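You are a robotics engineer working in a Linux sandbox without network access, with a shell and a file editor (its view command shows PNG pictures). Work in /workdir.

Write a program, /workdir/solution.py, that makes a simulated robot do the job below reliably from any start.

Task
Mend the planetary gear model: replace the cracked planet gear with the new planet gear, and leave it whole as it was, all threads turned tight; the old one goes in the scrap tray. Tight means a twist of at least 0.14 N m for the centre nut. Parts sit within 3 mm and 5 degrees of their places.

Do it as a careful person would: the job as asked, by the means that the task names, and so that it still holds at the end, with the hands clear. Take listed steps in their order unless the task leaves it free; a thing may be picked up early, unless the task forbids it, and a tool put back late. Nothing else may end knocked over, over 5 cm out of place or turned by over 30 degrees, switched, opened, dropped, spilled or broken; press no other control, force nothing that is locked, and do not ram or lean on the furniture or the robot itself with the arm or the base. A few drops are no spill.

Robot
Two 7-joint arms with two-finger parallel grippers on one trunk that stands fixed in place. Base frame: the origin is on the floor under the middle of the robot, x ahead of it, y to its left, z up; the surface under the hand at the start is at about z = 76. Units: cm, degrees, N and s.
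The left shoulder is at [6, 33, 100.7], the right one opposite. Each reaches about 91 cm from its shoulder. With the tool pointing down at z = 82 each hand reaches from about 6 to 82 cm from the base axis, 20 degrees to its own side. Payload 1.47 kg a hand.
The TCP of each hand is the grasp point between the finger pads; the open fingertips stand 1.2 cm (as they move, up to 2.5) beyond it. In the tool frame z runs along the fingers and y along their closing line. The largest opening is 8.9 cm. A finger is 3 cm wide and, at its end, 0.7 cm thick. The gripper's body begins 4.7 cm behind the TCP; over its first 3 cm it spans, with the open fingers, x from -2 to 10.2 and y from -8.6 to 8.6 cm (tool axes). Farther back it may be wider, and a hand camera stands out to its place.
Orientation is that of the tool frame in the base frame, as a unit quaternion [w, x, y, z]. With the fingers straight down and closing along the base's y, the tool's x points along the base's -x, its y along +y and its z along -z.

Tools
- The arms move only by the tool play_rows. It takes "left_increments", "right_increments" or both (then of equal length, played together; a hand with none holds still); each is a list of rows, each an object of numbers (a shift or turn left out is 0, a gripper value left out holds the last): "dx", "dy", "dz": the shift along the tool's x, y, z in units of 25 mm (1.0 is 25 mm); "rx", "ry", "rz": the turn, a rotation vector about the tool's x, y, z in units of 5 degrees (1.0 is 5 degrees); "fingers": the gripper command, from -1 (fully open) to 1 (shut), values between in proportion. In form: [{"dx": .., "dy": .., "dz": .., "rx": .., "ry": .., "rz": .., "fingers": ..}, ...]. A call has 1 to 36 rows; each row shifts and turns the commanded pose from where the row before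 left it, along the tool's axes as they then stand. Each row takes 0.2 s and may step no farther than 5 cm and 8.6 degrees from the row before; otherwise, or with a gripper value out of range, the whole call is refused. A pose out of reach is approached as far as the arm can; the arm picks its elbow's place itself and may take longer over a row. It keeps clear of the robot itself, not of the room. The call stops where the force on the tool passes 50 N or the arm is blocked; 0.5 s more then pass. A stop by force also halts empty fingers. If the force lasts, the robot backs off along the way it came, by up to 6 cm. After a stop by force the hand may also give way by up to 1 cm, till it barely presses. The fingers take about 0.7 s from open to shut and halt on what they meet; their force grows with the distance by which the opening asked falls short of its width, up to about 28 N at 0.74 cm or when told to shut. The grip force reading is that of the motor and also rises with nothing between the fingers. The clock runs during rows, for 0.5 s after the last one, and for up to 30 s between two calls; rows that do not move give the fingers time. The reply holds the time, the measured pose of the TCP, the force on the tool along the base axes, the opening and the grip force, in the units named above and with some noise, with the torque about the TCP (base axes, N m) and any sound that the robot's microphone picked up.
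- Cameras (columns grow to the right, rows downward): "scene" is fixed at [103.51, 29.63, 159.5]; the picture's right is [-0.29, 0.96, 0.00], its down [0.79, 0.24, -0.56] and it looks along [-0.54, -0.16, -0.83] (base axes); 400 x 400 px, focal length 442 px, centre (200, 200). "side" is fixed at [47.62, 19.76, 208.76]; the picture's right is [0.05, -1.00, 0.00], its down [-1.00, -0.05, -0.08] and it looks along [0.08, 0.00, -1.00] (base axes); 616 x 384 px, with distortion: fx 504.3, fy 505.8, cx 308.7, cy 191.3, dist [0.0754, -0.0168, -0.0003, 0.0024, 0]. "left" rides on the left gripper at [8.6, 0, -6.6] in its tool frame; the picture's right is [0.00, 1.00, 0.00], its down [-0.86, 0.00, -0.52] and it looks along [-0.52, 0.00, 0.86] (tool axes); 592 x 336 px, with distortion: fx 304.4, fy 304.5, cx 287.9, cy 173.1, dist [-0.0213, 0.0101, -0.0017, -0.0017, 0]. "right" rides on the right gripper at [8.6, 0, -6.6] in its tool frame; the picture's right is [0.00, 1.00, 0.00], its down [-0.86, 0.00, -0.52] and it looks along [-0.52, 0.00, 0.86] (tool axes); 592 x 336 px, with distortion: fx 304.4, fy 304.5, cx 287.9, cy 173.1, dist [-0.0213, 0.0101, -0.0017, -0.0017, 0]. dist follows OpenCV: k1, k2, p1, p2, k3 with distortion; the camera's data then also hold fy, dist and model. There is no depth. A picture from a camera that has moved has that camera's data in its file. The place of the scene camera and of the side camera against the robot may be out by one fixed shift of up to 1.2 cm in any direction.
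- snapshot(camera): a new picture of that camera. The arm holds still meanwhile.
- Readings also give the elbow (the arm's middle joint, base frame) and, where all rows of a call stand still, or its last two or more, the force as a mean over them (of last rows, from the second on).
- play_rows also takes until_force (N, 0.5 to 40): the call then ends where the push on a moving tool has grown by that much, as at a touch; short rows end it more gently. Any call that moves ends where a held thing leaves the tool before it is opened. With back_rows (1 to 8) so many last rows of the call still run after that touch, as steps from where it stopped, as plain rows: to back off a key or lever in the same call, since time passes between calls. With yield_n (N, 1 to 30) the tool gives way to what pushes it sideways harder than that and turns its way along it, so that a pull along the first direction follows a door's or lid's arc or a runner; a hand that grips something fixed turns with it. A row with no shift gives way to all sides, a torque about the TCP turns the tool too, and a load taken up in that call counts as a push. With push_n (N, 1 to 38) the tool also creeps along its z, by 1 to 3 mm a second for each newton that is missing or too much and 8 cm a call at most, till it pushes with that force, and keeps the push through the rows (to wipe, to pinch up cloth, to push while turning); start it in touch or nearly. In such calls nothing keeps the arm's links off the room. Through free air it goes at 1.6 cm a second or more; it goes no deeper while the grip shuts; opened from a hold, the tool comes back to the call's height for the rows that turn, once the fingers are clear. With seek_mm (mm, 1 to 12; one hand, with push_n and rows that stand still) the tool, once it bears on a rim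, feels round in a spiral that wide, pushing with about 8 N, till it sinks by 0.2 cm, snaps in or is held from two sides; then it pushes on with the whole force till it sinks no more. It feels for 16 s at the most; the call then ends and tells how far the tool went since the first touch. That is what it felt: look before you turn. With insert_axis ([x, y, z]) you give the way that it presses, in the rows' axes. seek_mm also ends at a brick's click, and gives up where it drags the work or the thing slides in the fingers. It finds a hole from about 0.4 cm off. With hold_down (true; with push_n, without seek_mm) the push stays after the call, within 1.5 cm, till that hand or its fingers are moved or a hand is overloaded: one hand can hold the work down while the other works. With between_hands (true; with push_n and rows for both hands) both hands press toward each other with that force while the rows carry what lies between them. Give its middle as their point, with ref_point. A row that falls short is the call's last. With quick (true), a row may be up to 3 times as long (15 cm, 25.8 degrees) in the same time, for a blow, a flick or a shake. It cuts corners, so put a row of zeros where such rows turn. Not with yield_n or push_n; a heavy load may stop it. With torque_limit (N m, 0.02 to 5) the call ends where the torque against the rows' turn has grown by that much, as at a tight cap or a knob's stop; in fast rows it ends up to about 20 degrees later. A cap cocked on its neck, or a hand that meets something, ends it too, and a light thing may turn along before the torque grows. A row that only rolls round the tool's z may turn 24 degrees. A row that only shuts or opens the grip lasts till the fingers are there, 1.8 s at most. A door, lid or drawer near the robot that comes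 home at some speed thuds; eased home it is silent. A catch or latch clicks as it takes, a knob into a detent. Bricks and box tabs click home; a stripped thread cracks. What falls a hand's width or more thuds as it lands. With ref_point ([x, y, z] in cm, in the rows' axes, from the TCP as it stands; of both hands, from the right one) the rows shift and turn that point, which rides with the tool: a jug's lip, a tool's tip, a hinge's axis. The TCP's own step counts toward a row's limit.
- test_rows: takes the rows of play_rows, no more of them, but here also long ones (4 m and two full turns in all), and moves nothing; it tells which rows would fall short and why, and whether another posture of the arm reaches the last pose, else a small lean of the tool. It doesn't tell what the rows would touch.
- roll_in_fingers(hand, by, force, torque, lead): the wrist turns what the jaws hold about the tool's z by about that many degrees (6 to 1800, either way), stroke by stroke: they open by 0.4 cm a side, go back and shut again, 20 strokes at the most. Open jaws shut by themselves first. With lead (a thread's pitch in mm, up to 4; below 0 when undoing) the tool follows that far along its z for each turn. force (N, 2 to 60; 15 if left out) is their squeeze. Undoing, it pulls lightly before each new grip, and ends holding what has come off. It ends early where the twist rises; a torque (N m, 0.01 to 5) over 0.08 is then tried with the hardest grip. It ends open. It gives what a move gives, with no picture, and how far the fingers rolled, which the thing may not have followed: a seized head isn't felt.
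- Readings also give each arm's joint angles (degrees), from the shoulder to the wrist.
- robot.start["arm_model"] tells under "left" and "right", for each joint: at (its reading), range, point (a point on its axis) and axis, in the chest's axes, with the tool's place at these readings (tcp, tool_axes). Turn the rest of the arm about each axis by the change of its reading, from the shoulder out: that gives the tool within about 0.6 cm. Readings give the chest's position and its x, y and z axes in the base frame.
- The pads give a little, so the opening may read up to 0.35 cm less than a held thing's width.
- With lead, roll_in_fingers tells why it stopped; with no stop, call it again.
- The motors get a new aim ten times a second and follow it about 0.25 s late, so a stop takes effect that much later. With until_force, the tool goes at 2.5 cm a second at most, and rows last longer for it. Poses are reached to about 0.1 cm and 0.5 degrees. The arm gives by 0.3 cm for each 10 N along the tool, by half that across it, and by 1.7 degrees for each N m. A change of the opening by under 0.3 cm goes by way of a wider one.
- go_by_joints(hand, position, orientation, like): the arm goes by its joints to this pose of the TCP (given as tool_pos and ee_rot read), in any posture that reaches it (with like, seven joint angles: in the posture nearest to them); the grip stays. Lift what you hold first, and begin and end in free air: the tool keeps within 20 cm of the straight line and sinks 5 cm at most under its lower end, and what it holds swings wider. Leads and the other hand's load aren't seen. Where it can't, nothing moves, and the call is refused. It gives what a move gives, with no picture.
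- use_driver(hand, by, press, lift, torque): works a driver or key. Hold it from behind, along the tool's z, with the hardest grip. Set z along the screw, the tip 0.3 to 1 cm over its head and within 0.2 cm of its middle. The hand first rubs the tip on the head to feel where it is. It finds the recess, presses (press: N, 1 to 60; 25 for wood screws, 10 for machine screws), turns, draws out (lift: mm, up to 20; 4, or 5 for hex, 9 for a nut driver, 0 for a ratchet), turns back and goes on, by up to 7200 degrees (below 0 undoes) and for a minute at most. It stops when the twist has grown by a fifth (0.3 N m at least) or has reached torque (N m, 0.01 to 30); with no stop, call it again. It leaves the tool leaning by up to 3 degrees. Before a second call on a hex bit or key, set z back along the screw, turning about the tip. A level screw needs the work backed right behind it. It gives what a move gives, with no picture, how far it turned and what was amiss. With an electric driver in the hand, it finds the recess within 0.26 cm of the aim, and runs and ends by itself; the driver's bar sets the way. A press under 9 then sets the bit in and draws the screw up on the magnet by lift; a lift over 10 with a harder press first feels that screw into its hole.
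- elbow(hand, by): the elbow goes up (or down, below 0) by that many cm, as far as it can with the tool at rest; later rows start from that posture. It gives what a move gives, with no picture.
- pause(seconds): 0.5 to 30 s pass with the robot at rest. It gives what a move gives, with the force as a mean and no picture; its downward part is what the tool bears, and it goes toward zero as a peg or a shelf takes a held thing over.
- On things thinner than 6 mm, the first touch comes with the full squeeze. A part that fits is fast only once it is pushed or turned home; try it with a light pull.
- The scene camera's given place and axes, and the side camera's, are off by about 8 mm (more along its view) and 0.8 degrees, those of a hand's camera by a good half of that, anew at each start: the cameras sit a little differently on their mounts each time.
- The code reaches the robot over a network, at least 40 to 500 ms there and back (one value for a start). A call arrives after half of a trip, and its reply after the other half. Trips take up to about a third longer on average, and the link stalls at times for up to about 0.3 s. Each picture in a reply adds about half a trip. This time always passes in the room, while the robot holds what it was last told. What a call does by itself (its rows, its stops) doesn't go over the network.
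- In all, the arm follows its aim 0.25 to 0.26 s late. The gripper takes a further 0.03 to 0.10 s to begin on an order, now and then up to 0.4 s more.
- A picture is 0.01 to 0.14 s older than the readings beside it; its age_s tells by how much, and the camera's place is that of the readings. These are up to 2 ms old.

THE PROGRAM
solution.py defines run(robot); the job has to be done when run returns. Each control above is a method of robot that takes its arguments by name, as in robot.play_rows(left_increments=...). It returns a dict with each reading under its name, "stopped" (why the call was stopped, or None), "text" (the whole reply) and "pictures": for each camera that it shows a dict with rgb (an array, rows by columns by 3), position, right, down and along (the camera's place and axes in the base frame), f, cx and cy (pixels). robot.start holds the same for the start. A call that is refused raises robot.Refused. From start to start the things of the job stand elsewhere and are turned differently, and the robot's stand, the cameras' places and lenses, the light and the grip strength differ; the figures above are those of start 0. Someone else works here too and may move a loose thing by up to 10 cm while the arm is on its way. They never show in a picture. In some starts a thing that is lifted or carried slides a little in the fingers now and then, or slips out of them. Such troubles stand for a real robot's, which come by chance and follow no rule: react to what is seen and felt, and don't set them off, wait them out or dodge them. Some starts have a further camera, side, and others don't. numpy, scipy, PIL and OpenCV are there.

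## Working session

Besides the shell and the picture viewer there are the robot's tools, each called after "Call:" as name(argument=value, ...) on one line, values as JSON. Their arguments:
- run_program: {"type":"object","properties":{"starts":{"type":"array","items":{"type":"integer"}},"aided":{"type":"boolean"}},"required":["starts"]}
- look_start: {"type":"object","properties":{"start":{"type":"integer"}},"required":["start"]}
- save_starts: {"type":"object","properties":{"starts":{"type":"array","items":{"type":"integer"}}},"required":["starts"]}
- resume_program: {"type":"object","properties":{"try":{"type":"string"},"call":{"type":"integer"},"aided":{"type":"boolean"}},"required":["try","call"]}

Start 0 reads:
time_s: 0.0
left_tool_pos: [38.04, 33.27, 106.91]
left_ee_rot: [0.0, 0.0, 1.0, 0.0]
left_force: [-0.2, 0.2, 0.5]
left_moment: [0.01, -0.02, -0.01]
left_grip_width: 8.85
left_grip_force: 0.1
left_joint angles: [59.6, -45.4, -39.9, 126.9, -27.1, 90.9, -151.3]
left_elbow: [0.03, 50.43, 124.38]
right_tool_pos: [38.26, -8.29, 107.39]
right_ee_rot: [0.0, 0.0, 1.0, 0.0]
right_force: [-0.4, 0.2, -1.0]
right_moment: [0.01, -0.03, 0.02]
right_grip_width: 8.86
right_grip_force: 0.0
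right_joint angles: [43.9, -14.1, -5.6, 114.1, -1.4, 80.0, -141.3]
right_elbow: [4.78, -34.67, 130.47]
chest position: [0.0, 0.01, 100.69]
chest axes: [[1.0, -0.0002, 0.0], [0.0002, 1.0, 0.0], [0.0, 0.0, 1.0]]
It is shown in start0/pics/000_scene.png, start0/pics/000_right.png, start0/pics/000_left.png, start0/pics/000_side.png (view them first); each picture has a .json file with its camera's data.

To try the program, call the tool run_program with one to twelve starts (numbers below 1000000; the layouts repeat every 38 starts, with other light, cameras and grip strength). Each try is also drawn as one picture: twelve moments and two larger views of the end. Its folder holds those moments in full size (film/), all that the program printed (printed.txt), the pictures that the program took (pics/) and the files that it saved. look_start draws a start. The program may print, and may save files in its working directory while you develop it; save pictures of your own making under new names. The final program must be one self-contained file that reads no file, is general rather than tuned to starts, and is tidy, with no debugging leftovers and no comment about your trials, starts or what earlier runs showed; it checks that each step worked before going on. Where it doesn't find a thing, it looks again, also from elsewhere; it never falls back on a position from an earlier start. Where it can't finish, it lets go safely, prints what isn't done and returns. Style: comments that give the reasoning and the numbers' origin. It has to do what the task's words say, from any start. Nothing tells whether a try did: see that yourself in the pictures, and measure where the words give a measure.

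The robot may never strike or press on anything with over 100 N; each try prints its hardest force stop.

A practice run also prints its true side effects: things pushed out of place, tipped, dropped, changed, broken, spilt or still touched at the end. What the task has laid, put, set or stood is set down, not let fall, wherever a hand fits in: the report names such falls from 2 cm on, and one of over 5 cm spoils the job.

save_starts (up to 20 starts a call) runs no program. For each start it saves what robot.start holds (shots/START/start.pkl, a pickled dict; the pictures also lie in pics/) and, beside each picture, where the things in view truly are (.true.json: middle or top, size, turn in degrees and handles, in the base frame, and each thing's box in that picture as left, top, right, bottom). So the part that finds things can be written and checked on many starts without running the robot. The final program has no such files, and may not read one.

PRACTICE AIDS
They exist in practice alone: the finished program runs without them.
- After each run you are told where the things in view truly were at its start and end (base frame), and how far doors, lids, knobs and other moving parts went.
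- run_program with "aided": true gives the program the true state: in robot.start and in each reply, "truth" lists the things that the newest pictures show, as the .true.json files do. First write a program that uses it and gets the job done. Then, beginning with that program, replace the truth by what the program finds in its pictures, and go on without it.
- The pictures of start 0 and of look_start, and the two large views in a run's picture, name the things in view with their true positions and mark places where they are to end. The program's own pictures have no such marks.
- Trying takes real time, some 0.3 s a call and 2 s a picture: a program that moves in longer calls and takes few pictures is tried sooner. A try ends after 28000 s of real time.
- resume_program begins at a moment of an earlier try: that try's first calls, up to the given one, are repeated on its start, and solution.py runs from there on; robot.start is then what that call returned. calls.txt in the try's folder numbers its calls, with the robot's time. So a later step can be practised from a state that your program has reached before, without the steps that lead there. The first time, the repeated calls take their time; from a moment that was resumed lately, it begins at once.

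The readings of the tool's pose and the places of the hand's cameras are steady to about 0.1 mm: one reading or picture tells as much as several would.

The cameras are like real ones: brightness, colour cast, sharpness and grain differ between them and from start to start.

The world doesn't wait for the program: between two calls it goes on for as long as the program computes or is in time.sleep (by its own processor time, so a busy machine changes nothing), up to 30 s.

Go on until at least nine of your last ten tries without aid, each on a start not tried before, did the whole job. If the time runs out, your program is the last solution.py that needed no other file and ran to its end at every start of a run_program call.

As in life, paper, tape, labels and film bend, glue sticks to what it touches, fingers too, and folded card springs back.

```bash
cd /workdir; ls -laR . | head -50; for f in start0/pics/*.json; do echo $f; cat $f; echo; done; nproc; free -g; python3 -c "import cv2, scipy, numpy; print(cv2.__version__, scipy.__version__, numpy.__version__)"
```

```text
.:
total 16
drwxr-xr-x  4 agent agent 4096 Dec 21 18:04 .
drwxr-xr-x 22 root  root  4096 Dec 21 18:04 ..
drwxr-xr-x  2 agent agent 4096 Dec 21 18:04 pics
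drwxr-xr-x  3 agent agent 4096 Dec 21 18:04 start0

./pics:
total 8
drwxr-xr-x 2 agent agent 4096 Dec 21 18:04 .
drwxr-xr-x 4 agent agent 4096 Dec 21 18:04 ..

./start0:
total 12
drwxr-xr-x 3 agent agent 4096 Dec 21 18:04 .
drwxr-xr-x 4 agent agent 4096 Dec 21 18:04 ..
drwxr-xr-x 2 agent agent 4096 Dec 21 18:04 pics

./start0/pics:
total 968
drwxr-xr-x 2 agent agent   4096 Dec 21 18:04 .
drwxr-xr-x 3 agent agent   4096 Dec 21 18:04 ..
-rw-r--r-- 1 agent agent    274 Jan  1  1970 000_left.json
-rw-r--r-- 1 agent agent 228975 Jan  1  1970 000_left.png
-rw-r--r-- 1 agent agent    274 Jan  1  1970 000_right.json
-rw-r--r-- 1 agent agent 226627 Jan  1  1970 000_right.png
-rw-r--r-- 1 agent agent    196 Jan  1  1970 000_scene.json
-rw-r--r-- 1 agent agent 220313 Jan  1  1970 000_scene.png
-rw-r--r-- 1 agent agent    274 Jan  1  1970 000_side.json
-rw-r--r-- 1 agent agent 284198 Jan  1  1970 000_side.png
start0/pics/000_left.json
{"position": [29.47, 33.25, 113.47], "right": [-0.0011, 1.0, -0.0019], "down": [0.8559, 0.002, 0.5172], "along": [0.5172, -0.0011, -0.8559], "f": 304.4, "cx": 287.9, "cy": 173.1, "fy": 304.5, "dist": [-0.0213, 0.0101, -0.0017, -0.0017, 0], "model": "radial", "age_s": 0.094}
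start0/pics/000_right.json
{"position": [29.63, -8.36, 114.11], "right": [-0.0013, 1.0, -0.0017], "down": [0.8556, 0.002, 0.5176], "along": [0.5176, -0.0007, -0.8556], "f": 304.4, "cx": 287.9, "cy": 173.1, "fy": 304.5, "dist": [-0.0213, 0.0101, -0.0017, -0.0017, 0], "model": "radial", "age_s": 0.099}
start0/pics/000_scene.json
{"position": [103.51, 29.63, 159.5], "right": [-0.2865, 0.9581, 0.0], "down": [0.7921, 0.2369, -0.5625], "along": [-0.5389, -0.1611, -0.8268], "f": 441.9, "cx": 200.0, "cy": 200.0, "age_s": 0.081}
start0/pics/000_side.json
{"position": [47.62, 19.76, 208.76], "right": [0.0457, -0.999, 0.0], "down": [-0.9959, -0.0455, -0.0784], "along": [0.0783, 0.0036, -0.9969], "f": 504.3, "cx": 308.7, "cy": 191.3, "fy": 505.8, "dist": [0.0754, -0.0168, -0.0003, 0.0024, 0], "model": "radial", "age_s": 0.087}
2
               total        used        free      shared  buff/cache   available
Mem:               3           0           3           0           0           3
Swap:              0           0           0
4.12.0 1.16.1 2.3.5
```

View /workdir/start0/pics/000_scene.png

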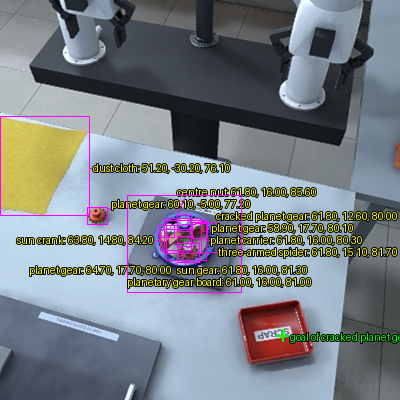

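View /workdir/start0/pics/000_right.png

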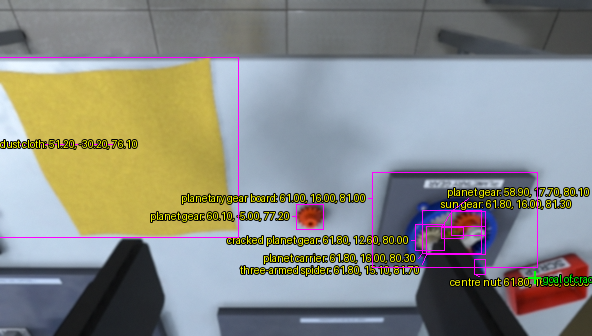

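View /workdir/start0/pics/000_left.png

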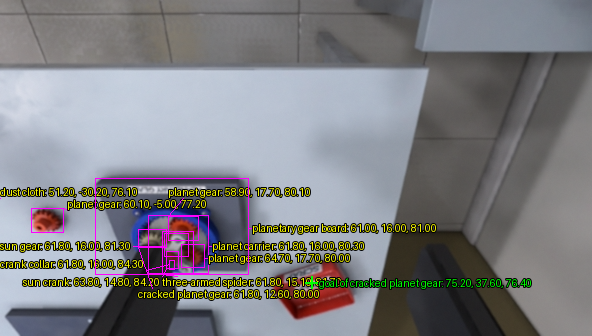

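View /workdir/start0/pics/000_side.png

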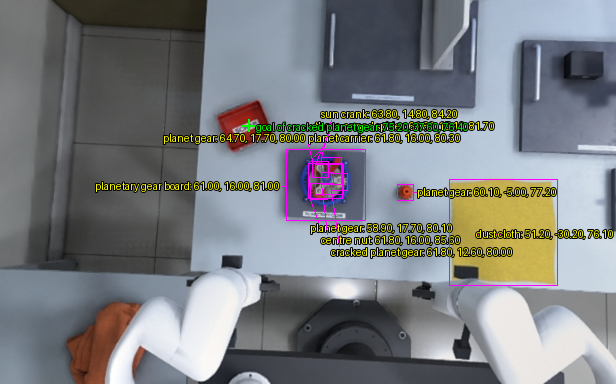

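Call:
save_starts(starts=[0,1,2,3,4,5,6,7,8,9,10,11,12,13,14,15,16,17,18,19])

```text
shots/0: start.pkl, pics/000_scene.true.json, pics/000_right.true.json, pics/000_left.true.json, pics/000_side.true.json
shots/1: start.pkl, pics/000_scene.true.json, pics/000_right.true.json, pics/000_left.true.json, pics/000_side.true.json
shots/2: start.pkl, pics/000_scene.true.json, pics/000_right.true.json, pics/000_left.true.json, pics/000_side.true.json
shots/3: start.pkl, pics/000_scene.true.json, pics/000_right.true.json, pics/000_left.true.json, pics/000_side.true.json
shots/4: start.pkl, pics/000_scene.true.json, pics/000_right.true.json, pics/000_left.true.json, pics/000_side.true.json
shots/5: start.pkl, pics/000_scene.true.json, pics/000_right.true.json, pics/000_left.true.json, pics/000_side.true.json
shots/6: start.pkl, pics/000_scene.true.json, pics/000_right.true.json, pics/000_left.true.json, pics/000_side.true.json
shots/7: start.pkl, pics/000_scene.true.json, pics/000_right.true.json, pics/000_left.true.json, pics/000_side.true.json
shots/8: start.pkl, pics/000_scene.true.json, pics/000_right.true.json, pics/000_left.true.json, pics/000_side.true.json
shots/9: start.pkl, pics/000_scene.true.json, pics/000_right.true.json, pics/000_left.true.json, pics/000_side.true.json
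shots/10: start.pkl, pics/000_scene.true.json, pics/000_right.true.json, pics/000_left.true.json, pics/000_side.true.json
shots/11: start.pkl, pics/000_scene.true.json, pics/000_right.true.json, pics/000_left.true.json, pics/000_side.true.json
shots/12: start.pkl, pics/000_scene.true.json, pics/000_right.true.json, pics/000_left.true.json, pics/000_side.true.json
shots/13: start.pkl, pics/000_scene.true.json, pics/000_right.true.json, pics/000_left.true.json, pics/000_side.true.json
shots/14: start.pkl, pics/000_scene.true.json, pics/000_right.true.json, pics/000_left.true.json, pics/000_side.true.json
shots/15: start.pkl, pics/000_scene.true.json, pics/000_right.true.json, pics/000_left.true.json, pics/000_side.true.json
shots/16: start.pkl, pics/000_scene.true.json, pics/000_right.true.json, pics/000_left.true.json, pics/000_side.true.json
shots/17: start.pkl, pics/000_scene.true.json, pics/000_right.true.json, pics/000_left.true.json, pics/000_side.true.json
shots/18: start.pkl, pics/000_scene.true.json, pics/000_right.true.json, pics/000_left.true.json, pics/000_side.true.json
shots/19: start.pkl, pics/000_scene.true.json, pics/000_right.true.json, pics/000_left.true.json, pics/000_side.true.json
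```

```bash
cd /workdir; ls -R shots/0; cat shots/0/pics/000_scene.true.json; echo; python3 -c "
import pickle
d=pickle.load(open('shots/0/start.pkl','rb'))
for k,v in d.items():
    if k=='pictures':
        for c,p in v.items(): print(c,{a:(b if a!='rgb' else b.shape) for a,b in p.items()})
    else: print(k,repr(v))
"
```

```text
shots/0:
pics
start.pkl

shots/0/pics:
000_left.json
000_left.png
000_left.true.json
000_right.json
000_right.png
000_right.true.json
000_scene.json
000_scene.png
000_scene.true.json
000_side.json
000_side.png
000_side.true.json
{"time_s": 0.0, "things": [{"name": "planet carrier", "centre": [61.8, 16.0, 80.3], "size": [9.0, 9.0, 4.2], "yaw": -90.0, "tilt": 0, "foot_top_z": [78.2, 82.5], "box": [166, 220, 206, 260]}, {"name": "sun gear", "centre": [61.8, 16.0, 81.3], "size": [3.4, 3.4, 4.8], "yaw": -90.0, "tilt": 0, "foot_top_z": [78.9, 83.8], "box": [177, 236, 193, 246]}, {"name": "planet gear", "centre": [60.1, -5.0, 77.2], "size": [4.2, 4.2, 2.3], "yaw": 108.0, "tilt": 0, "foot_top_z": [76.0, 78.3], "box": [87, 207, 107, 224]}, {"name": "planet gear", "centre": [64.7, 17.7, 80.0], "size": [4.2, 4.2, 2.3], "yaw": -42.0, "tilt": 0, "foot_top_z": [78.9, 81.2], "box": [178, 243, 199, 262]}, {"name": "planet gear", "centre": [58.9, 17.7, 80.1], "size": [4.2, 4.2, 2.3], "yaw": 174.0, "tilt": 0, "foot_top_z": [78.9, 81.2], "box": [192, 222, 207, 238]}, {"name": "three-armed spider", "centre": [61.8, 15.1, 81.7], "size": [7.0, 7.7, 1.0], "yaw": -90.0, "tilt": 0, "foot_top_z": [81.2, 82.2], "box": [164, 218, 201, 253]}, {"name": "sun crank", "centre": [63.8, 14.8, 84.2], "size": [7.0, 2.5, 3.4], "yaw": -30.0, "tilt": 1, "foot_top_z": [82.4, 86.0], "box": [160, 229, 191, 250]}, {"name": "crank collar", "centre": [61.8, 16.0, 84.3], "size": [2.2, 2.2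, 1.0], "yaw": -90.0, "tilt": 1, "foot_top_z": [83.7, 84.8]}, {"name": "centre nut", "centre": [61.8, 16.0, 85.6], "size": [2.9, 2.6, 1.4], "yaw": -90.0, "tilt": 0, "foot_top_z": [84.9, 86.3], "box": [177, 215, 191, 231]}, {"name": "cracked planet gear", "centre": [61.8, 12.6, 80.0], "size": [4.2, 4.2, 2.3], "yaw": 102.0, "tilt": 0, "foot_top_z": [78.9, 81.2], "box": [159, 225, 174, 237]}, {"name": "scrap tray", "top": [75.2, 37.6, 76.4], "size": [11.4, 9.4], "yaw": -65.0}, {"name": "dust cloth", "centre": [51.2, -30.2, 76.1], "corners": [[64.6, -42.3, 76.1], [63.1, -16.4, 76.2], [36.8, -17.5, 76.1], [38.3, -43.4, 76.2]], "top_z": 76.2, "box": [0, 116, 89, 215]}, {"name": "planetary gear board", "centre": [61.0, 16.0, 81.0], "size": [20.0, 17.6, 10.1], "yaw": -90.0, "tilt": 0, "foot_top_z": [76.0, 86.1], "box": [127, 195, 241, 292]}]}
stopped None
text 'time_s: 0.0\nleft_tool_pos: [38.04, 33.27, 106.91]\nleft_ee_rot: [0.0, 0.0, 1.0, 0.0]\nleft_force: [-0.2, 0.2, 0.5]\nleft_moment: [0.01, -0.02, -0.01]\nleft_grip_width: 8.85\nleft_grip_force: 0.1\nleft_joint angles: [59.6, -45.4, -39.9, 126.9, -27.1, 90.9, -151.3]\nleft_elbow: [0.03, 50.43, 124.38]\nright_tool_pos: [38.26, -8.29, 107.39]\nright_ee_rot: [0.0, 0.0, 1.0, 0.0]\nright_force: [-0.4, 0.2, -1.0]\nright_moment: [0.01, -0.03, 0.02]\nright_grip_width: 8.86\nright_grip_force: 0.0\nright_joint angles: [43.9, -14.1, -5.6, 114.1, -1.4, 80.0, -141.3]\nright_elbow: [4.78, -34.67, 130.47]\nchest position: [0.0, 0.01, 100.69]\nchest axes: [[1.0, -0.0002, 0.0], [0.0002, 1.0, 0.0], [0.0, 0.0, 1.0]]'
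time_s 0.0
left_tool_pos [38.04, 33.27, 106.91]
left_ee_rot [0.0, 0.0, 1.0, 0.0]
left_force [-0.2, 0.2, 0.5]
left_moment [0.01, -0.02, -0.01]
left_grip_width 8.85
left_grip_force 0.1
left_joint angles [59.6, -45.4, -39.9, 126.9, -27.1, 90.9, -151.3]
left_elbow [0.03, 50.43, 124.38]
right_tool_pos [38.26, -8.29, 107.39]
right_ee_rot [0.0, 0.0, 1.0, 0.0]
right_force [-0.4, 0.2, -1.0]
right_moment [0.01, -0.03, 0.02]
right_grip_width 8.86
right_grip_force 0.0
right_joint angles [43.9, -14.1, -5.6, 114.1, -1.4, 80.0, -141.3]
right_elbow [4.78, -34.67, 130.47]
chest position [0.0, 0.01, 100.69]
chest axes [[1.0, -0.0002, 0.0], [0.0002, 1.0, 0.0], [0.0, 0.0, 1.0]]
scene {'position': array([103.51,  29.63, 159.5 ]), 'right': array([-0.2865,  0.9581,  0.    ]), 'down': array([ 0.7921,  0.2369, -0.5625]), 'along': array([-0.5389, -0.1611, -0.8268]), 'f': 441.9, 'cx': 200.0, 'cy': 200.0, 'age_s': 0.081, 'rgb': (400, 400, 3)}
right {'position': array([ 29.63,  -8.36, 114.11]), 'right': array([-0.0013,  1.    , -0.0017]), 'down': array([0.8556, 0.002 , 0.5176]), 'along': array([ 5.176e-01, -7.000e-04, -8.556e-01]), 'f': 304.4, 'cx': 287.9, 'cy': 173.1, 'fy': 304.5, 'dist': array([-0.0213,  0.0101, -0.0017, -0.0017,  0.    ]), 'model': 'radial', 'age_s': 0.099, 'rgb': (336, 592, 3)}
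left {'position': array([ 29.47,  33.25, 113.47]), 'right': array([-0.0011,  1.    , -0.0019]), 'down': array([0.8559, 0.002 , 0.5172]), 'along': array([ 0.5172, -0.0011, -0.8559]), 'f': 304.4, 'cx': 287.9, 'cy': 173.1, 'fy': 304.5, 'dist': array([-0.0213,  0.0101, -0.0017, -0.0017,  0.    ]), 'model': 'radial', 'age_s': 0.094, 'rgb': (336, 592, 3)}
side {'position': array([ 47.62,  19.76, 208.76]), 'right': array([ 0.0457, -0.999 ,  0.    ]), 'down': array([-0.9959, -0.0455, -0.0784]), 'along': array([ 0.0783,  0.0036, -0.9969]), 'f': 504.3, 'cx': 308.7, 'cy': 191.3, 'fy': 505.8, 'dist': array([ 0.0754, -0.0168, -0.0003,  0.0024,  0.    ]), 'model': 'radial', 'age_s': 0.087, 'rgb': (384, 616, 3)}
arm_model {'left': {'at': [59.6, -45.42, -39.87, 126.87, -27.15, 90.95, -151.26], 'range': [[-175.0, 175.0], [-116.0, 118.0], [-175.0, 175.0], [-3.0, 181.0], [-175.0, 175.0], [-95.0, 178.0], [-175.0, 175.0]], 'point': [[6.0, 33.0, 0.0], [6.0, 33.0, 0.0], [-4.56, 51.0, 20.57], [-0.23, 50.26, 23.44], [31.4, 36.95, 30.88], [31.4, 36.95, 30.88], [38.06, 33.29, 21.18]], 'axis': [[0.0, 0.0, -1.0], [0.8625, 0.506, 0.0], [0.3604, -0.6143, -0.702], [0.4343, 0.7765, -0.4565], [-0.8767, 0.4809, -0.0161], [0.4809, 0.8768, -0.0004], [0.0005, 0.0001, 1.0]], 'slides': [False, False, False, False, False, False, False], 'tcp': [38.05, 33.29, 6.2], 'tool_axes': [[-1.0, 0.0001, 0.0005], [0.0001, 1.0, -0.0001], [-0.0005, -0.0001, -1.0]]}, 'right': {'at': [43.92, -14.14, -5.63, 114.06, -1.4, 80.02, -141.29], 'range': [[-175.0, 175.0], [-116.0, 118.0], [-175.0, 175.0], [-3.0, 181.0], [-175.0, 175.0], [-95.0, 178.0], [-175.0, 175.0]], 'point': [[6.0, -33.0, 0.0], [6.0, -33.0, 0.0], [0.84, -37.97, 28.41], [4.85, -34.82, 29.69], [32.34, -13.04, 31.38], [32.34, -13.04, 31.38], [38.27, -8.29, 21.68]], 'axis':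 [[0.0, 0.0, 1.0], [-0.6937, 0.7203, 0.0], [-0.176, -0.1695, 0.9697], [-0.6218, 0.7828, 0.024], [0.7686, 0.6158, -0.1734], [-0.6253, 0.7804, 0.0], [0.0, -0.0001, -1.0]], 'slides': [False, False, False, False, False, False, False], 'tcp': [38.27, -8.29, 6.7], 'tool_axes': [[-1.0, 0.0002, 0.0], [0.0002, 1.0, -0.0001], [0.0, -0.0001, -1.0]]}}
```

Call:
save_starts(starts=[20,21,22,23,24,25,26,27,28,29,30,31,32,33,34,35,36,37])

```text
shots/20: start.pkl, pics/000_scene.true.json, pics/000_right.true.json, pics/000_left.true.json, pics/000_side.true.json
shots/21: start.pkl, pics/000_scene.true.json, pics/000_right.true.json, pics/000_left.true.json, pics/000_side.true.json
shots/22: start.pkl, pics/000_scene.true.json, pics/000_right.true.json, pics/000_left.true.json, pics/000_side.true.json
shots/23: start.pkl, pics/000_scene.true.json, pics/000_right.true.json, pics/000_left.true.json, pics/000_side.true.json
shots/24: start.pkl, pics/000_scene.true.json, pics/000_right.true.json, pics/000_left.true.json, pics/000_side.true.json
shots/25: start.pkl, pics/000_scene.true.json, pics/000_right.true.json, pics/000_left.true.json, pics/000_side.true.json
shots/26: start.pkl, pics/000_scene.true.json, pics/000_right.true.json, pics/000_left.true.json, pics/000_side.true.json
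shots/27: start.pkl, pics/000_scene.true.json, pics/000_right.true.json, pics/000_left.true.json, pics/000_side.true.json
shots/28: start.pkl, pics/000_scene.true.json, pics/000_right.true.json, pics/000_left.true.json, pics/000_side.true.json
shots/29: start.pkl, pics/000_scene.true.json, pics/000_right.true.json, pics/000_left.true.json, pics/000_side.true.json
shots/30: start.pkl, pics/000_scene.true.json, pics/000_right.true.json, pics/000_left.true.json, pics/000_side.true.json
shots/31: start.pkl, pics/000_scene.true.json, pics/000_right.true.json, pics/000_left.true.json, pics/000_side.true.json
shots/32: start.pkl, pics/000_scene.true.json, pics/000_right.true.json, pics/000_left.true.json, pics/000_side.true.json
shots/33: start.pkl, pics/000_scene.true.json, pics/000_right.true.json, pics/000_left.true.json, pics/000_side.true.json
shots/34: start.pkl, pics/000_scene.true.json, pics/000_right.true.json, pics/000_left.true.json, pics/000_side.true.json
shots/35: start.pkl, pics/000_scene.true.json, pics/000_right.true.json, pics/000_left.true.json, pics/000_side.true.json
shots/36: start.pkl, pics/000_scene.true.json, pics/000_right.true.json, pics/000_left.true.json, pics/000_side.true.json
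shots/37: start.pkl, pics/000_scene.true.json, pics/000_right.true.json, pics/000_left.true.json, pics/000_side.true.json
```

```bash
cd /workdir; cat > summ.py <<'E'
import json,pickle,glob
for s in range(38):
    d=pickle.load(open(f'shots/{s}/start.pkl','rb'))
    th={}
    for f in sorted(glob.glob(f'shots/{s}/pics/*.true.json')):
        for t in json.load(open(f))['things']:
            k=(t['name'],tuple(t.get('centre',t.get('top',[]))))
            th[k]=t
    print('=====',s,list(d['pictures']),d['left_tool_pos'],d['right_tool_pos'],d['left_ee_rot'],d['right_ee_rot'],d['chest position'])
    for k,t in sorted(th.items()):
        print('   ',k,t.get('size'),t.get('yaw'),t.get('foot_top_z'))
E
python3 summ.py > summ.txt; head -120 summ.txt
```

```text
===== 0 ['scene', 'right', 'left', 'side'] [38.04, 33.27, 106.91] [38.26, -8.29, 107.39] [0.0, 0.0, 1.0, 0.0] [0.0, 0.0, 1.0, 0.0] [0.0, 0.01, 100.69]
    ('centre nut', (61.8, 16.0, 85.6)) [2.9, 2.6, 1.4] -90.0 [84.9, 86.3]
    ('cracked planet gear', (61.8, 12.6, 80.0)) [4.2, 4.2, 2.3] 102.0 [78.9, 81.2]
    ('crank collar', (61.8, 16.0, 84.3)) [2.2, 2.2, 1.0] -90.0 [83.7, 84.8]
    ('dust cloth', (51.2, -30.2, 76.1)) None None None
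    ('planet carrier', (61.8, 16.0, 80.3)) [9.0, 9.0, 4.2] -90.0 [78.2, 82.5]
    ('planet gear', (58.9, 17.7, 80.1)) [4.2, 4.2, 2.3] 174.0 [78.9, 81.2]
    ('planet gear', (60.1, -5.0, 77.2)) [4.2, 4.2, 2.3] 108.0 [76.0, 78.3]
    ('planet gear', (64.7, 17.7, 80.0)) [4.2, 4.2, 2.3] -42.0 [78.9, 81.2]
    ('planetary gear board', (61.0, 16.0, 81.0)) [20.0, 17.6, 10.1] -90.0 [76.0, 86.1]
    ('scrap tray', (75.2, 37.6, 76.4)) [11.4, 9.4] -65.0 None
    ('sun crank', (63.8, 14.8, 84.2)) [7.0, 2.5, 3.4] -30.0 [82.4, 86.0]
    ('sun gear', (61.8, 16.0, 81.3)) [3.4, 3.4, 4.8] -90.0 [78.9, 83.8]
    ('three-armed spider', (61.8, 15.1, 81.7)) [7.0, 7.7, 1.0] -90.0 [81.2, 82.2]
===== 1 ['scene', 'right', 'left', 'side'] [34.28, 18.95, 113.87] [45.02, -10.73, 104.09] [0.0, 0.0, 1.0, 0.0] [0.0, 0.0, 1.0, 0.0] [-0.0, 0.0, 100.71]
    ('centre nut', (71.8, 16.0, 85.6)) [2.9, 2.6, 1.4] -90.0 [84.9, 86.3]
    ('cracked planet gear', (71.8, 12.6, 80.0)) [4.2, 4.2, 2.3] 102.0 [78.9, 81.2]
    ('crank collar', (71.8, 16.0, 84.3)) [2.2, 2.2, 1.0] -90.0 [83.7, 84.8]
    ('dust cloth', (61.2, -30.2, 76.1)) None None None
    ('planet carrier', (71.8, 16.0, 80.3)) [9.0, 9.0, 4.2] -90.0 [78.2, 82.5]
    ('planet gear', (68.9, 17.7, 80.1)) [4.2, 4.2, 2.3] 174.0 [78.9, 81.2]
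    ('planet gear', (70.8, -12.3, 77.2)) [4.2, 4.2, 2.3] 156.0 [76.0, 78.3]
    ('planet gear', (74.7, 17.7, 80.0)) [4.2, 4.2, 2.3] -42.0 [78.9, 81.2]
    ('scrap tray', (74.6, 37.0, 76.4)) [11.4, 9.4] -90.0 None
    ('sun crank', (73.8, 14.8, 84.2)) [7.0, 2.5, 3.4] -30.0 [82.4, 86.0]
    ('sun gear', (71.8, 16.0, 81.3)) [3.4, 3.4, 4.8] -90.0 [78.9, 83.8]
    ('three-armed spider', (71.8, 15.1, 81.7)) [7.0, 7.7, 1.0] -90.0 [81.2, 82.2]
===== 2 ['scene', 'right', 'left', 'side'] [36.22, 28.84, 112.66] [46.27, -1.26, 111.9] [0.0, 0.0, 1.0, 0.0] [0.0, 0.0, 1.0, 0.0] [0.01, -0.01, 100.71]
    ('centre nut', (61.8, 26.0, 85.6)) [2.9, 2.6, 1.4] -90.0 [84.9, 86.3]
    ('cracked planet gear', (61.8, 22.6, 80.0)) [4.2, 4.2, 2.3] 102.0 [78.9, 81.2]
    ('crank collar', (61.8, 26.0, 84.3)) [2.2, 2.2, 1.0] -90.0 [83.7, 84.8]
    ('dust cloth', (51.2, -20.2, 76.1)) None None None
    ('planet carrier', (61.8, 26.0, 80.3)) [9.0, 9.0, 4.2] -90.0 [78.2, 82.5]
    ('planet gear', (58.9, 27.7, 80.1)) [4.2, 4.2, 2.3] 174.0 [78.9, 81.2]
    ('planet gear', (64.7, 27.7, 80.0)) [4.2, 4.2, 2.3] -42.0 [78.9, 81.2]
    ('planet gear', (70.6, 10.5, 77.2)) [4.2, 4.2, 2.3] -146.0 [76.0, 78.3]
    ('planetary gear board', (61.0, 26.0, 81.0)) [20.0, 17.6, 10.1] -90.0 [76.0, 86.1]
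    ('scrap tray', (77.4, 38.7, 76.4)) [11.4, 9.4] -83.0 None
    ('sun crank', (63.8, 24.8, 84.2)) [7.0, 2.5, 3.4] -30.0 [82.4, 86.0]
    ('sun gear', (61.8, 26.0, 81.3)) [3.4, 3.4, 4.8] -90.0 [78.9, 83.8]
    ('three-armed spider', (61.8, 25.1, 81.7)) [7.0, 7.7, 1.0] -90.0 [81.2, 82.2]
===== 3 ['scene', 'right', 'left', 'side'] [37.45, 27.21, 110.97] [38.4, -7.63, 109.35] [0.0, 0.0, 1.0, 0.0] [0.0, 0.0, 1.0, 0.0] [-0.02, 0.01, 100.68]
    ('centre nut', (66.8, 21.0, 85.6)) [2.9, 2.6, 1.4] -90.0 [84.9, 86.3]
    ('cracked planet gear', (66.8, 17.6, 80.0)) [4.2, 4.2, 2.3] 102.0 [78.9, 81.2]
    ('crank collar', (66.8, 21.0, 84.3)) [2.2, 2.2, 1.0] -90.0 [83.7, 84.8]
    ('dust cloth', (56.2, -25.2, 76.1)) None None None
    ('planet carrier', (66.8, 21.0, 80.3)) [9.0, 9.0, 4.2] -90.0 [78.2, 82.5]
    ('planet gear', (63.9, 22.7, 80.1)) [4.2, 4.2, 2.3] 174.0 [78.9, 81.2]
    ('planet gear', (69.7, 22.7, 80.0)) [4.2, 4.2, 2.3] -42.0 [78.9, 81.2]
    ('planet gear', (75.8, -3.7, 77.2)) [4.2, 4.2, 2.3] -51.0 [76.0, 78.3]
    ('planetary gear board', (66.0, 21.0, 81.0)) [20.0, 17.6, 10.1] -90.0 [76.0, 86.1]
    ('scrap tray', (74.0, 44.5, 76.4)) [11.4, 9.4] -64.0 None
    ('sun crank', (68.8, 19.8, 84.2)) [7.0, 2.5, 3.4] -30.0 [82.4, 86.0]
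    ('sun gear', (66.8, 21.0, 81.3)) [3.4, 3.4, 4.8] -90.0 [78.9, 83.8]
    ('three-armed spider', (66.8, 20.1, 81.7)) [7.0, 7.7, 1.0] -90.0 [81.2, 82.2]
===== 4 ['scene', 'right', 'left', 'side'] [33.19, 32.25, 112.24] [38.92, -4.43, 105.45] [0.0, 0.0, 1.0, 0.0] [0.0, 0.0, 1.0, 0.0] [0.02, 0.0, 100.69]
    ('centre nut', (66.8, 21.0, 85.6)) [2.9, 2.6, 1.4] -90.0 [84.9, 86.3]
    ('cracked planet gear', (66.8, 17.6, 80.0)) [4.2, 4.2, 2.3] 102.0 [78.9, 81.2]
    ('crank collar', (66.8, 21.0, 84.3)) [2.2, 2.2, 1.0] -90.0 [83.7, 84.8]
    ('dust cloth', (56.2, -25.2, 76.1)) None None None
    ('planet carrier', (66.8, 21.0, 80.3)) [9.0, 9.0, 4.2] -90.0 [78.2, 82.5]
    ('planet gear', (55.9, 2.6, 77.2)) [4.2, 4.2, 2.3] -27.0 [76.0, 78.3]
    ('planet gear', (63.9, 22.7, 80.1)) [4.2, 4.2, 2.3] 174.0 [78.9, 81.2]
    ('planet gear', (69.7, 22.7, 80.0)) [4.2, 4.2, 2.3] -42.0 [78.9, 81.2]
    ('scrap tray', (66.9, 44.0, 76.4)) [11.4, 9.4] -120.0 None
    ('sun crank', (68.8, 19.8, 84.2)) [7.0, 2.5, 3.4] -30.0 [82.4, 86.0]
    ('sun gear', (66.8, 21.0, 81.3)) [3.4, 3.4, 4.8] -90.0 [78.9, 83.8]
    ('three-armed spider', (66.8, 20.1, 81.7)) [7.0, 7.7, 1.0] -90.0 [81.2, 82.2]
===== 5 ['scene', 'right', 'left', 'side'] [39.39, 24.28, 107.71] [38.9, -4.48, 109.32] [0.0, 0.0, 1.0, 0.0] [0.0, 0.0, 1.0, 0.0] [-0.0, 0.0, 100.7]
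    ('centre nut', (66.8, 16.0, 85.6)) [2.9, 2.6, 1.4] -90.0 [84.9, 86.3]
    ('cracked planet gear', (66.8, 12.6, 80.0)) [4.2, 4.2, 2.3] 102.0 [78.9, 81.2]
    ('crank collar', (66.8, 16.0, 84.3)) [2.2, 2.2, 1.0] -90.0 [83.7, 84.8]
    ('planet carrier', (66.8, 16.0, 80.3)) [9.0, 9.0, 4.2] -90.0 [78.2, 82.5]
    ('planet gear', (63.1, -9.5, 77.2)) [4.2, 4.2, 2.3] -61.0 [76.0, 78.3]
    ('planet gear', (63.9, 17.7, 80.1)) [4.2, 4.2, 2.3] 174.0 [78.9, 81.2]
    ('planet gear', (69.7, 17.7, 80.0)) [4.2, 4.2, 2.3] -42.0 [78.9, 81.2]
    ('planetary gear board', (66.0, 16.0, 81.0)) [20.0, 17.6, 10.1] -90.0 [76.0, 86.1]
    ('scrap tray', (73.0, 36.3, 76.4)) [11.4, 9.4] -70.0 None
    ('sun crank', (68.8, 14.8, 84.2)) [7.0, 2.5, 3.4] -30.0 [82.4, 86.0]
    ('sun gear', (66.8, 16.0, 81.3)) [3.4, 3.4, 4.8] -90.0 [78.9, 83.8]
    ('three-armed spider', (66.8, 15.1, 81.7)) [7.0, 7.7, 1.0] -90.0 [81.2, 82.2]
===== 6 ['scene', 'right', 'left', 'side'] [47.41, 42.33, 106.39] [46.21, -2.3, 112.95] [0.0, 0.0, 1.0, 0.0] [0.0, 0.0, 1.0, 0.0] [-0.02, -0.0, 100.69]
    ('centre nut', (71.8, 26.0, 85.6)) [2.9, 2.6, 1.4] -90.0 [84.9, 86.3]
    ('cracked planet gear', (71.8, 22.6, 80.0)) [4.2, 4.2, 2.3] 102.0 [78.9, 81.2]
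    ('crank collar', (71.8, 26.0, 84.3)) [2.2, 2.2, 1.0] -90.0 [83.7, 84.8]
    ('dust cloth', (61.2, -20.2, 76.1)) None None None
    ('planet carrier', (71.8, 26.0, 80.3)) [9.0, 9.0, 4.2] -90.0 [78.2, 82.5]
    ('planet gear', (68.9, 27.7, 80.1)) [4.2, 4.2, 2.3] 174.0 [78.9, 81.2]
    ('planet gear', (69.0, 0.5, 77.2)) [4.2, 4.2, 2.3] 140.0 [76.0, 78.3]
    ('planet gear', (74.7, 27.7, 80.0)) [4.2, 4.2, 2.3] -42.0 [78.9, 81.2]
    ('planetary gear board', (71.0, 26.0, 81.0)) [20.0, 17.6, 10.1] -90.0 [76.0, 86.1]
    ('scrap tray', (77.7, 46.0, 76.4)) [11.4, 9.4] -100.0 None
    ('scrap tray', (77.7, 46.0, 77.5)) [12.0, 10.0, 3.0] -100.0 [76.0, 79.0]
    ('sun crank', (73.8, 24.8, 84.2)) [7.0, 2.5, 3.4] -30.0 [82.4, 86.0]
    ('sun gear', (71.8, 26.0, 81.3)) [3.4, 3.4, 4.8] -90.0 [78.9, 83.8]
    ('three-armed spider', (71.8, 25.1, 81.7)) [7.0, 7.7, 1.0] -90.0 [81.2, 82.2]
===== 7 ['scene', 'right', 'left', 'side'] [39.86, 35.52, 104.26] [38.51, -7.2, 109.5] [0.0, 0.0, 1.0, 0.0] [0.0, 0.0, 1.0, 0.0] [0.0, -0.01, 100.68]
    ('centre nut', (61.8, 16.0, 85.6)) [2.9, 2.6, 1.4] -90.0 [84.9, 86.3]
    ('cracked planet gear', (61.8, 12.6, 80.0)) [4.2, 4.2, 2.3] 102.0 [78.9, 81.2]
    ('crank collar', (61.8, 16.0, 84.3)) [2.2, 2.2, 1.0] -90.0 [83.7, 84.8]
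    ('dust cloth', (51.2, -30.1, 76.1)) None None None
    ('planet carrier', (61.8, 16.0, 80.3)) [9.0, 9.0, 4.2] -90.0 [78.2, 82.5]
    ('planet gear', (58.9, 17.7, 80.1)) [4.2, 4.2, 2.3] 174.0 [78.9, 81.2]
    ('planet gear', (60.4, 0.3, 77.2)) [4.2, 4.2, 2.3] -144.0 [76.0, 78.3]
    ('planet gear', (64.7, 17.7, 80.0)) [4.2, 4.2, 2.3] -42.0 [78.9, 81.2]
    ('planetary gear board', (61.0, 16.0, 81.0)) [20.0, 17.6, 10.1] -90.0 [76.0, 86.1]
    ('scrap tray', (69.7, 38.8, 76.4)) [11.4, 9.4] -75.0 None
    ('scrap tray', (69.7, 38.8, 77.5)) [12.0, 10.0, 3.0] -75.0 [76.0, 79.0]
    ('sun crank', (63.8, 14.8, 84.2)) [7.0, 2.5, 3.4] -30.0 [82.4, 86.0]
    ('sun gear', (61.8, 16.0, 81.3)) [3.4, 3.4, 4.8] -90.0 [78.9, 83.8]
    ('three-armed spider', (61.8, 15.2, 81.7)) [7.0, 7.7, 1.0] -90.0 [81.2, 82.2]
===== 8 ['scene', 'right', 'left', 'side'] [37.42, 27.22, 114.3] [38.34, -8.02, 112.68] [0.0, 0.0, 1.0, 0.0] [0.0, 0.0, 1.0, 0.0] [0.0, 0.01, 100.68]
    ('centre nut', (61.8, 16.0, 85.6)) [2.9, 2.6, 1.4] -90.0 [84.9, 86.3]
    ('cracked planet gear', (61.8, 12.6, 80.0)) [4.2, 4.2, 2.3] 102.0 [78.9, 81.2]
    ('crank collar', (61.8, 16.0, 84.3)) [2.2, 2.2, 1.0] -90.0 [83.7, 84.8]
    ('dust cloth', (51.2, -30.2, 76.1)) None None None
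    ('planet carrier', (61.8, 16.0, 80.3)) [9.0, 9.0, 4.2] -90.0 [78.2, 82.5]
    ('planet gear', (58.9, 17.7, 80.1)) [4.2, 4.2, 2.3] 174.0 [78.9, 81.2]
    ('planet gear', (61.3, -1.6, 77.2)) [4.2, 4.2, 2.3] 6.0 [76.0, 78.3]
    ('planet gear', (64.7, 17.7, 80.0)) [4.2, 4.2, 2.3] -42.0 [78.9, 81.2]
```

```bash
cd /workdir; python3 -c "
import pickle,numpy as np,cv2
for part in range(4):
    ims=[]
    for s in range(part*12,min(38,part*12+12)):
        d=pickle.load(open(f'shots/{s}/start.pkl','rb'))
        im=d['pictures']['scene']['rgb'].copy()
        im=cv2.resize(im,(400,400))
        cv2.putText(im,str(s),(5,20),0,0.7,(255,255,0),2)
        ims.append(im)
    while len(ims)%4: ims.append(np.zeros_like(ims[0]))
    M=np.vstack([np.hstack(ims[i:i+4]) for i in range(0,len(ims),4)])
    cv2.imwrite(f'pics/scenes{part}.png',M[:,:,::-1])
"
```

```text
(no output)
```

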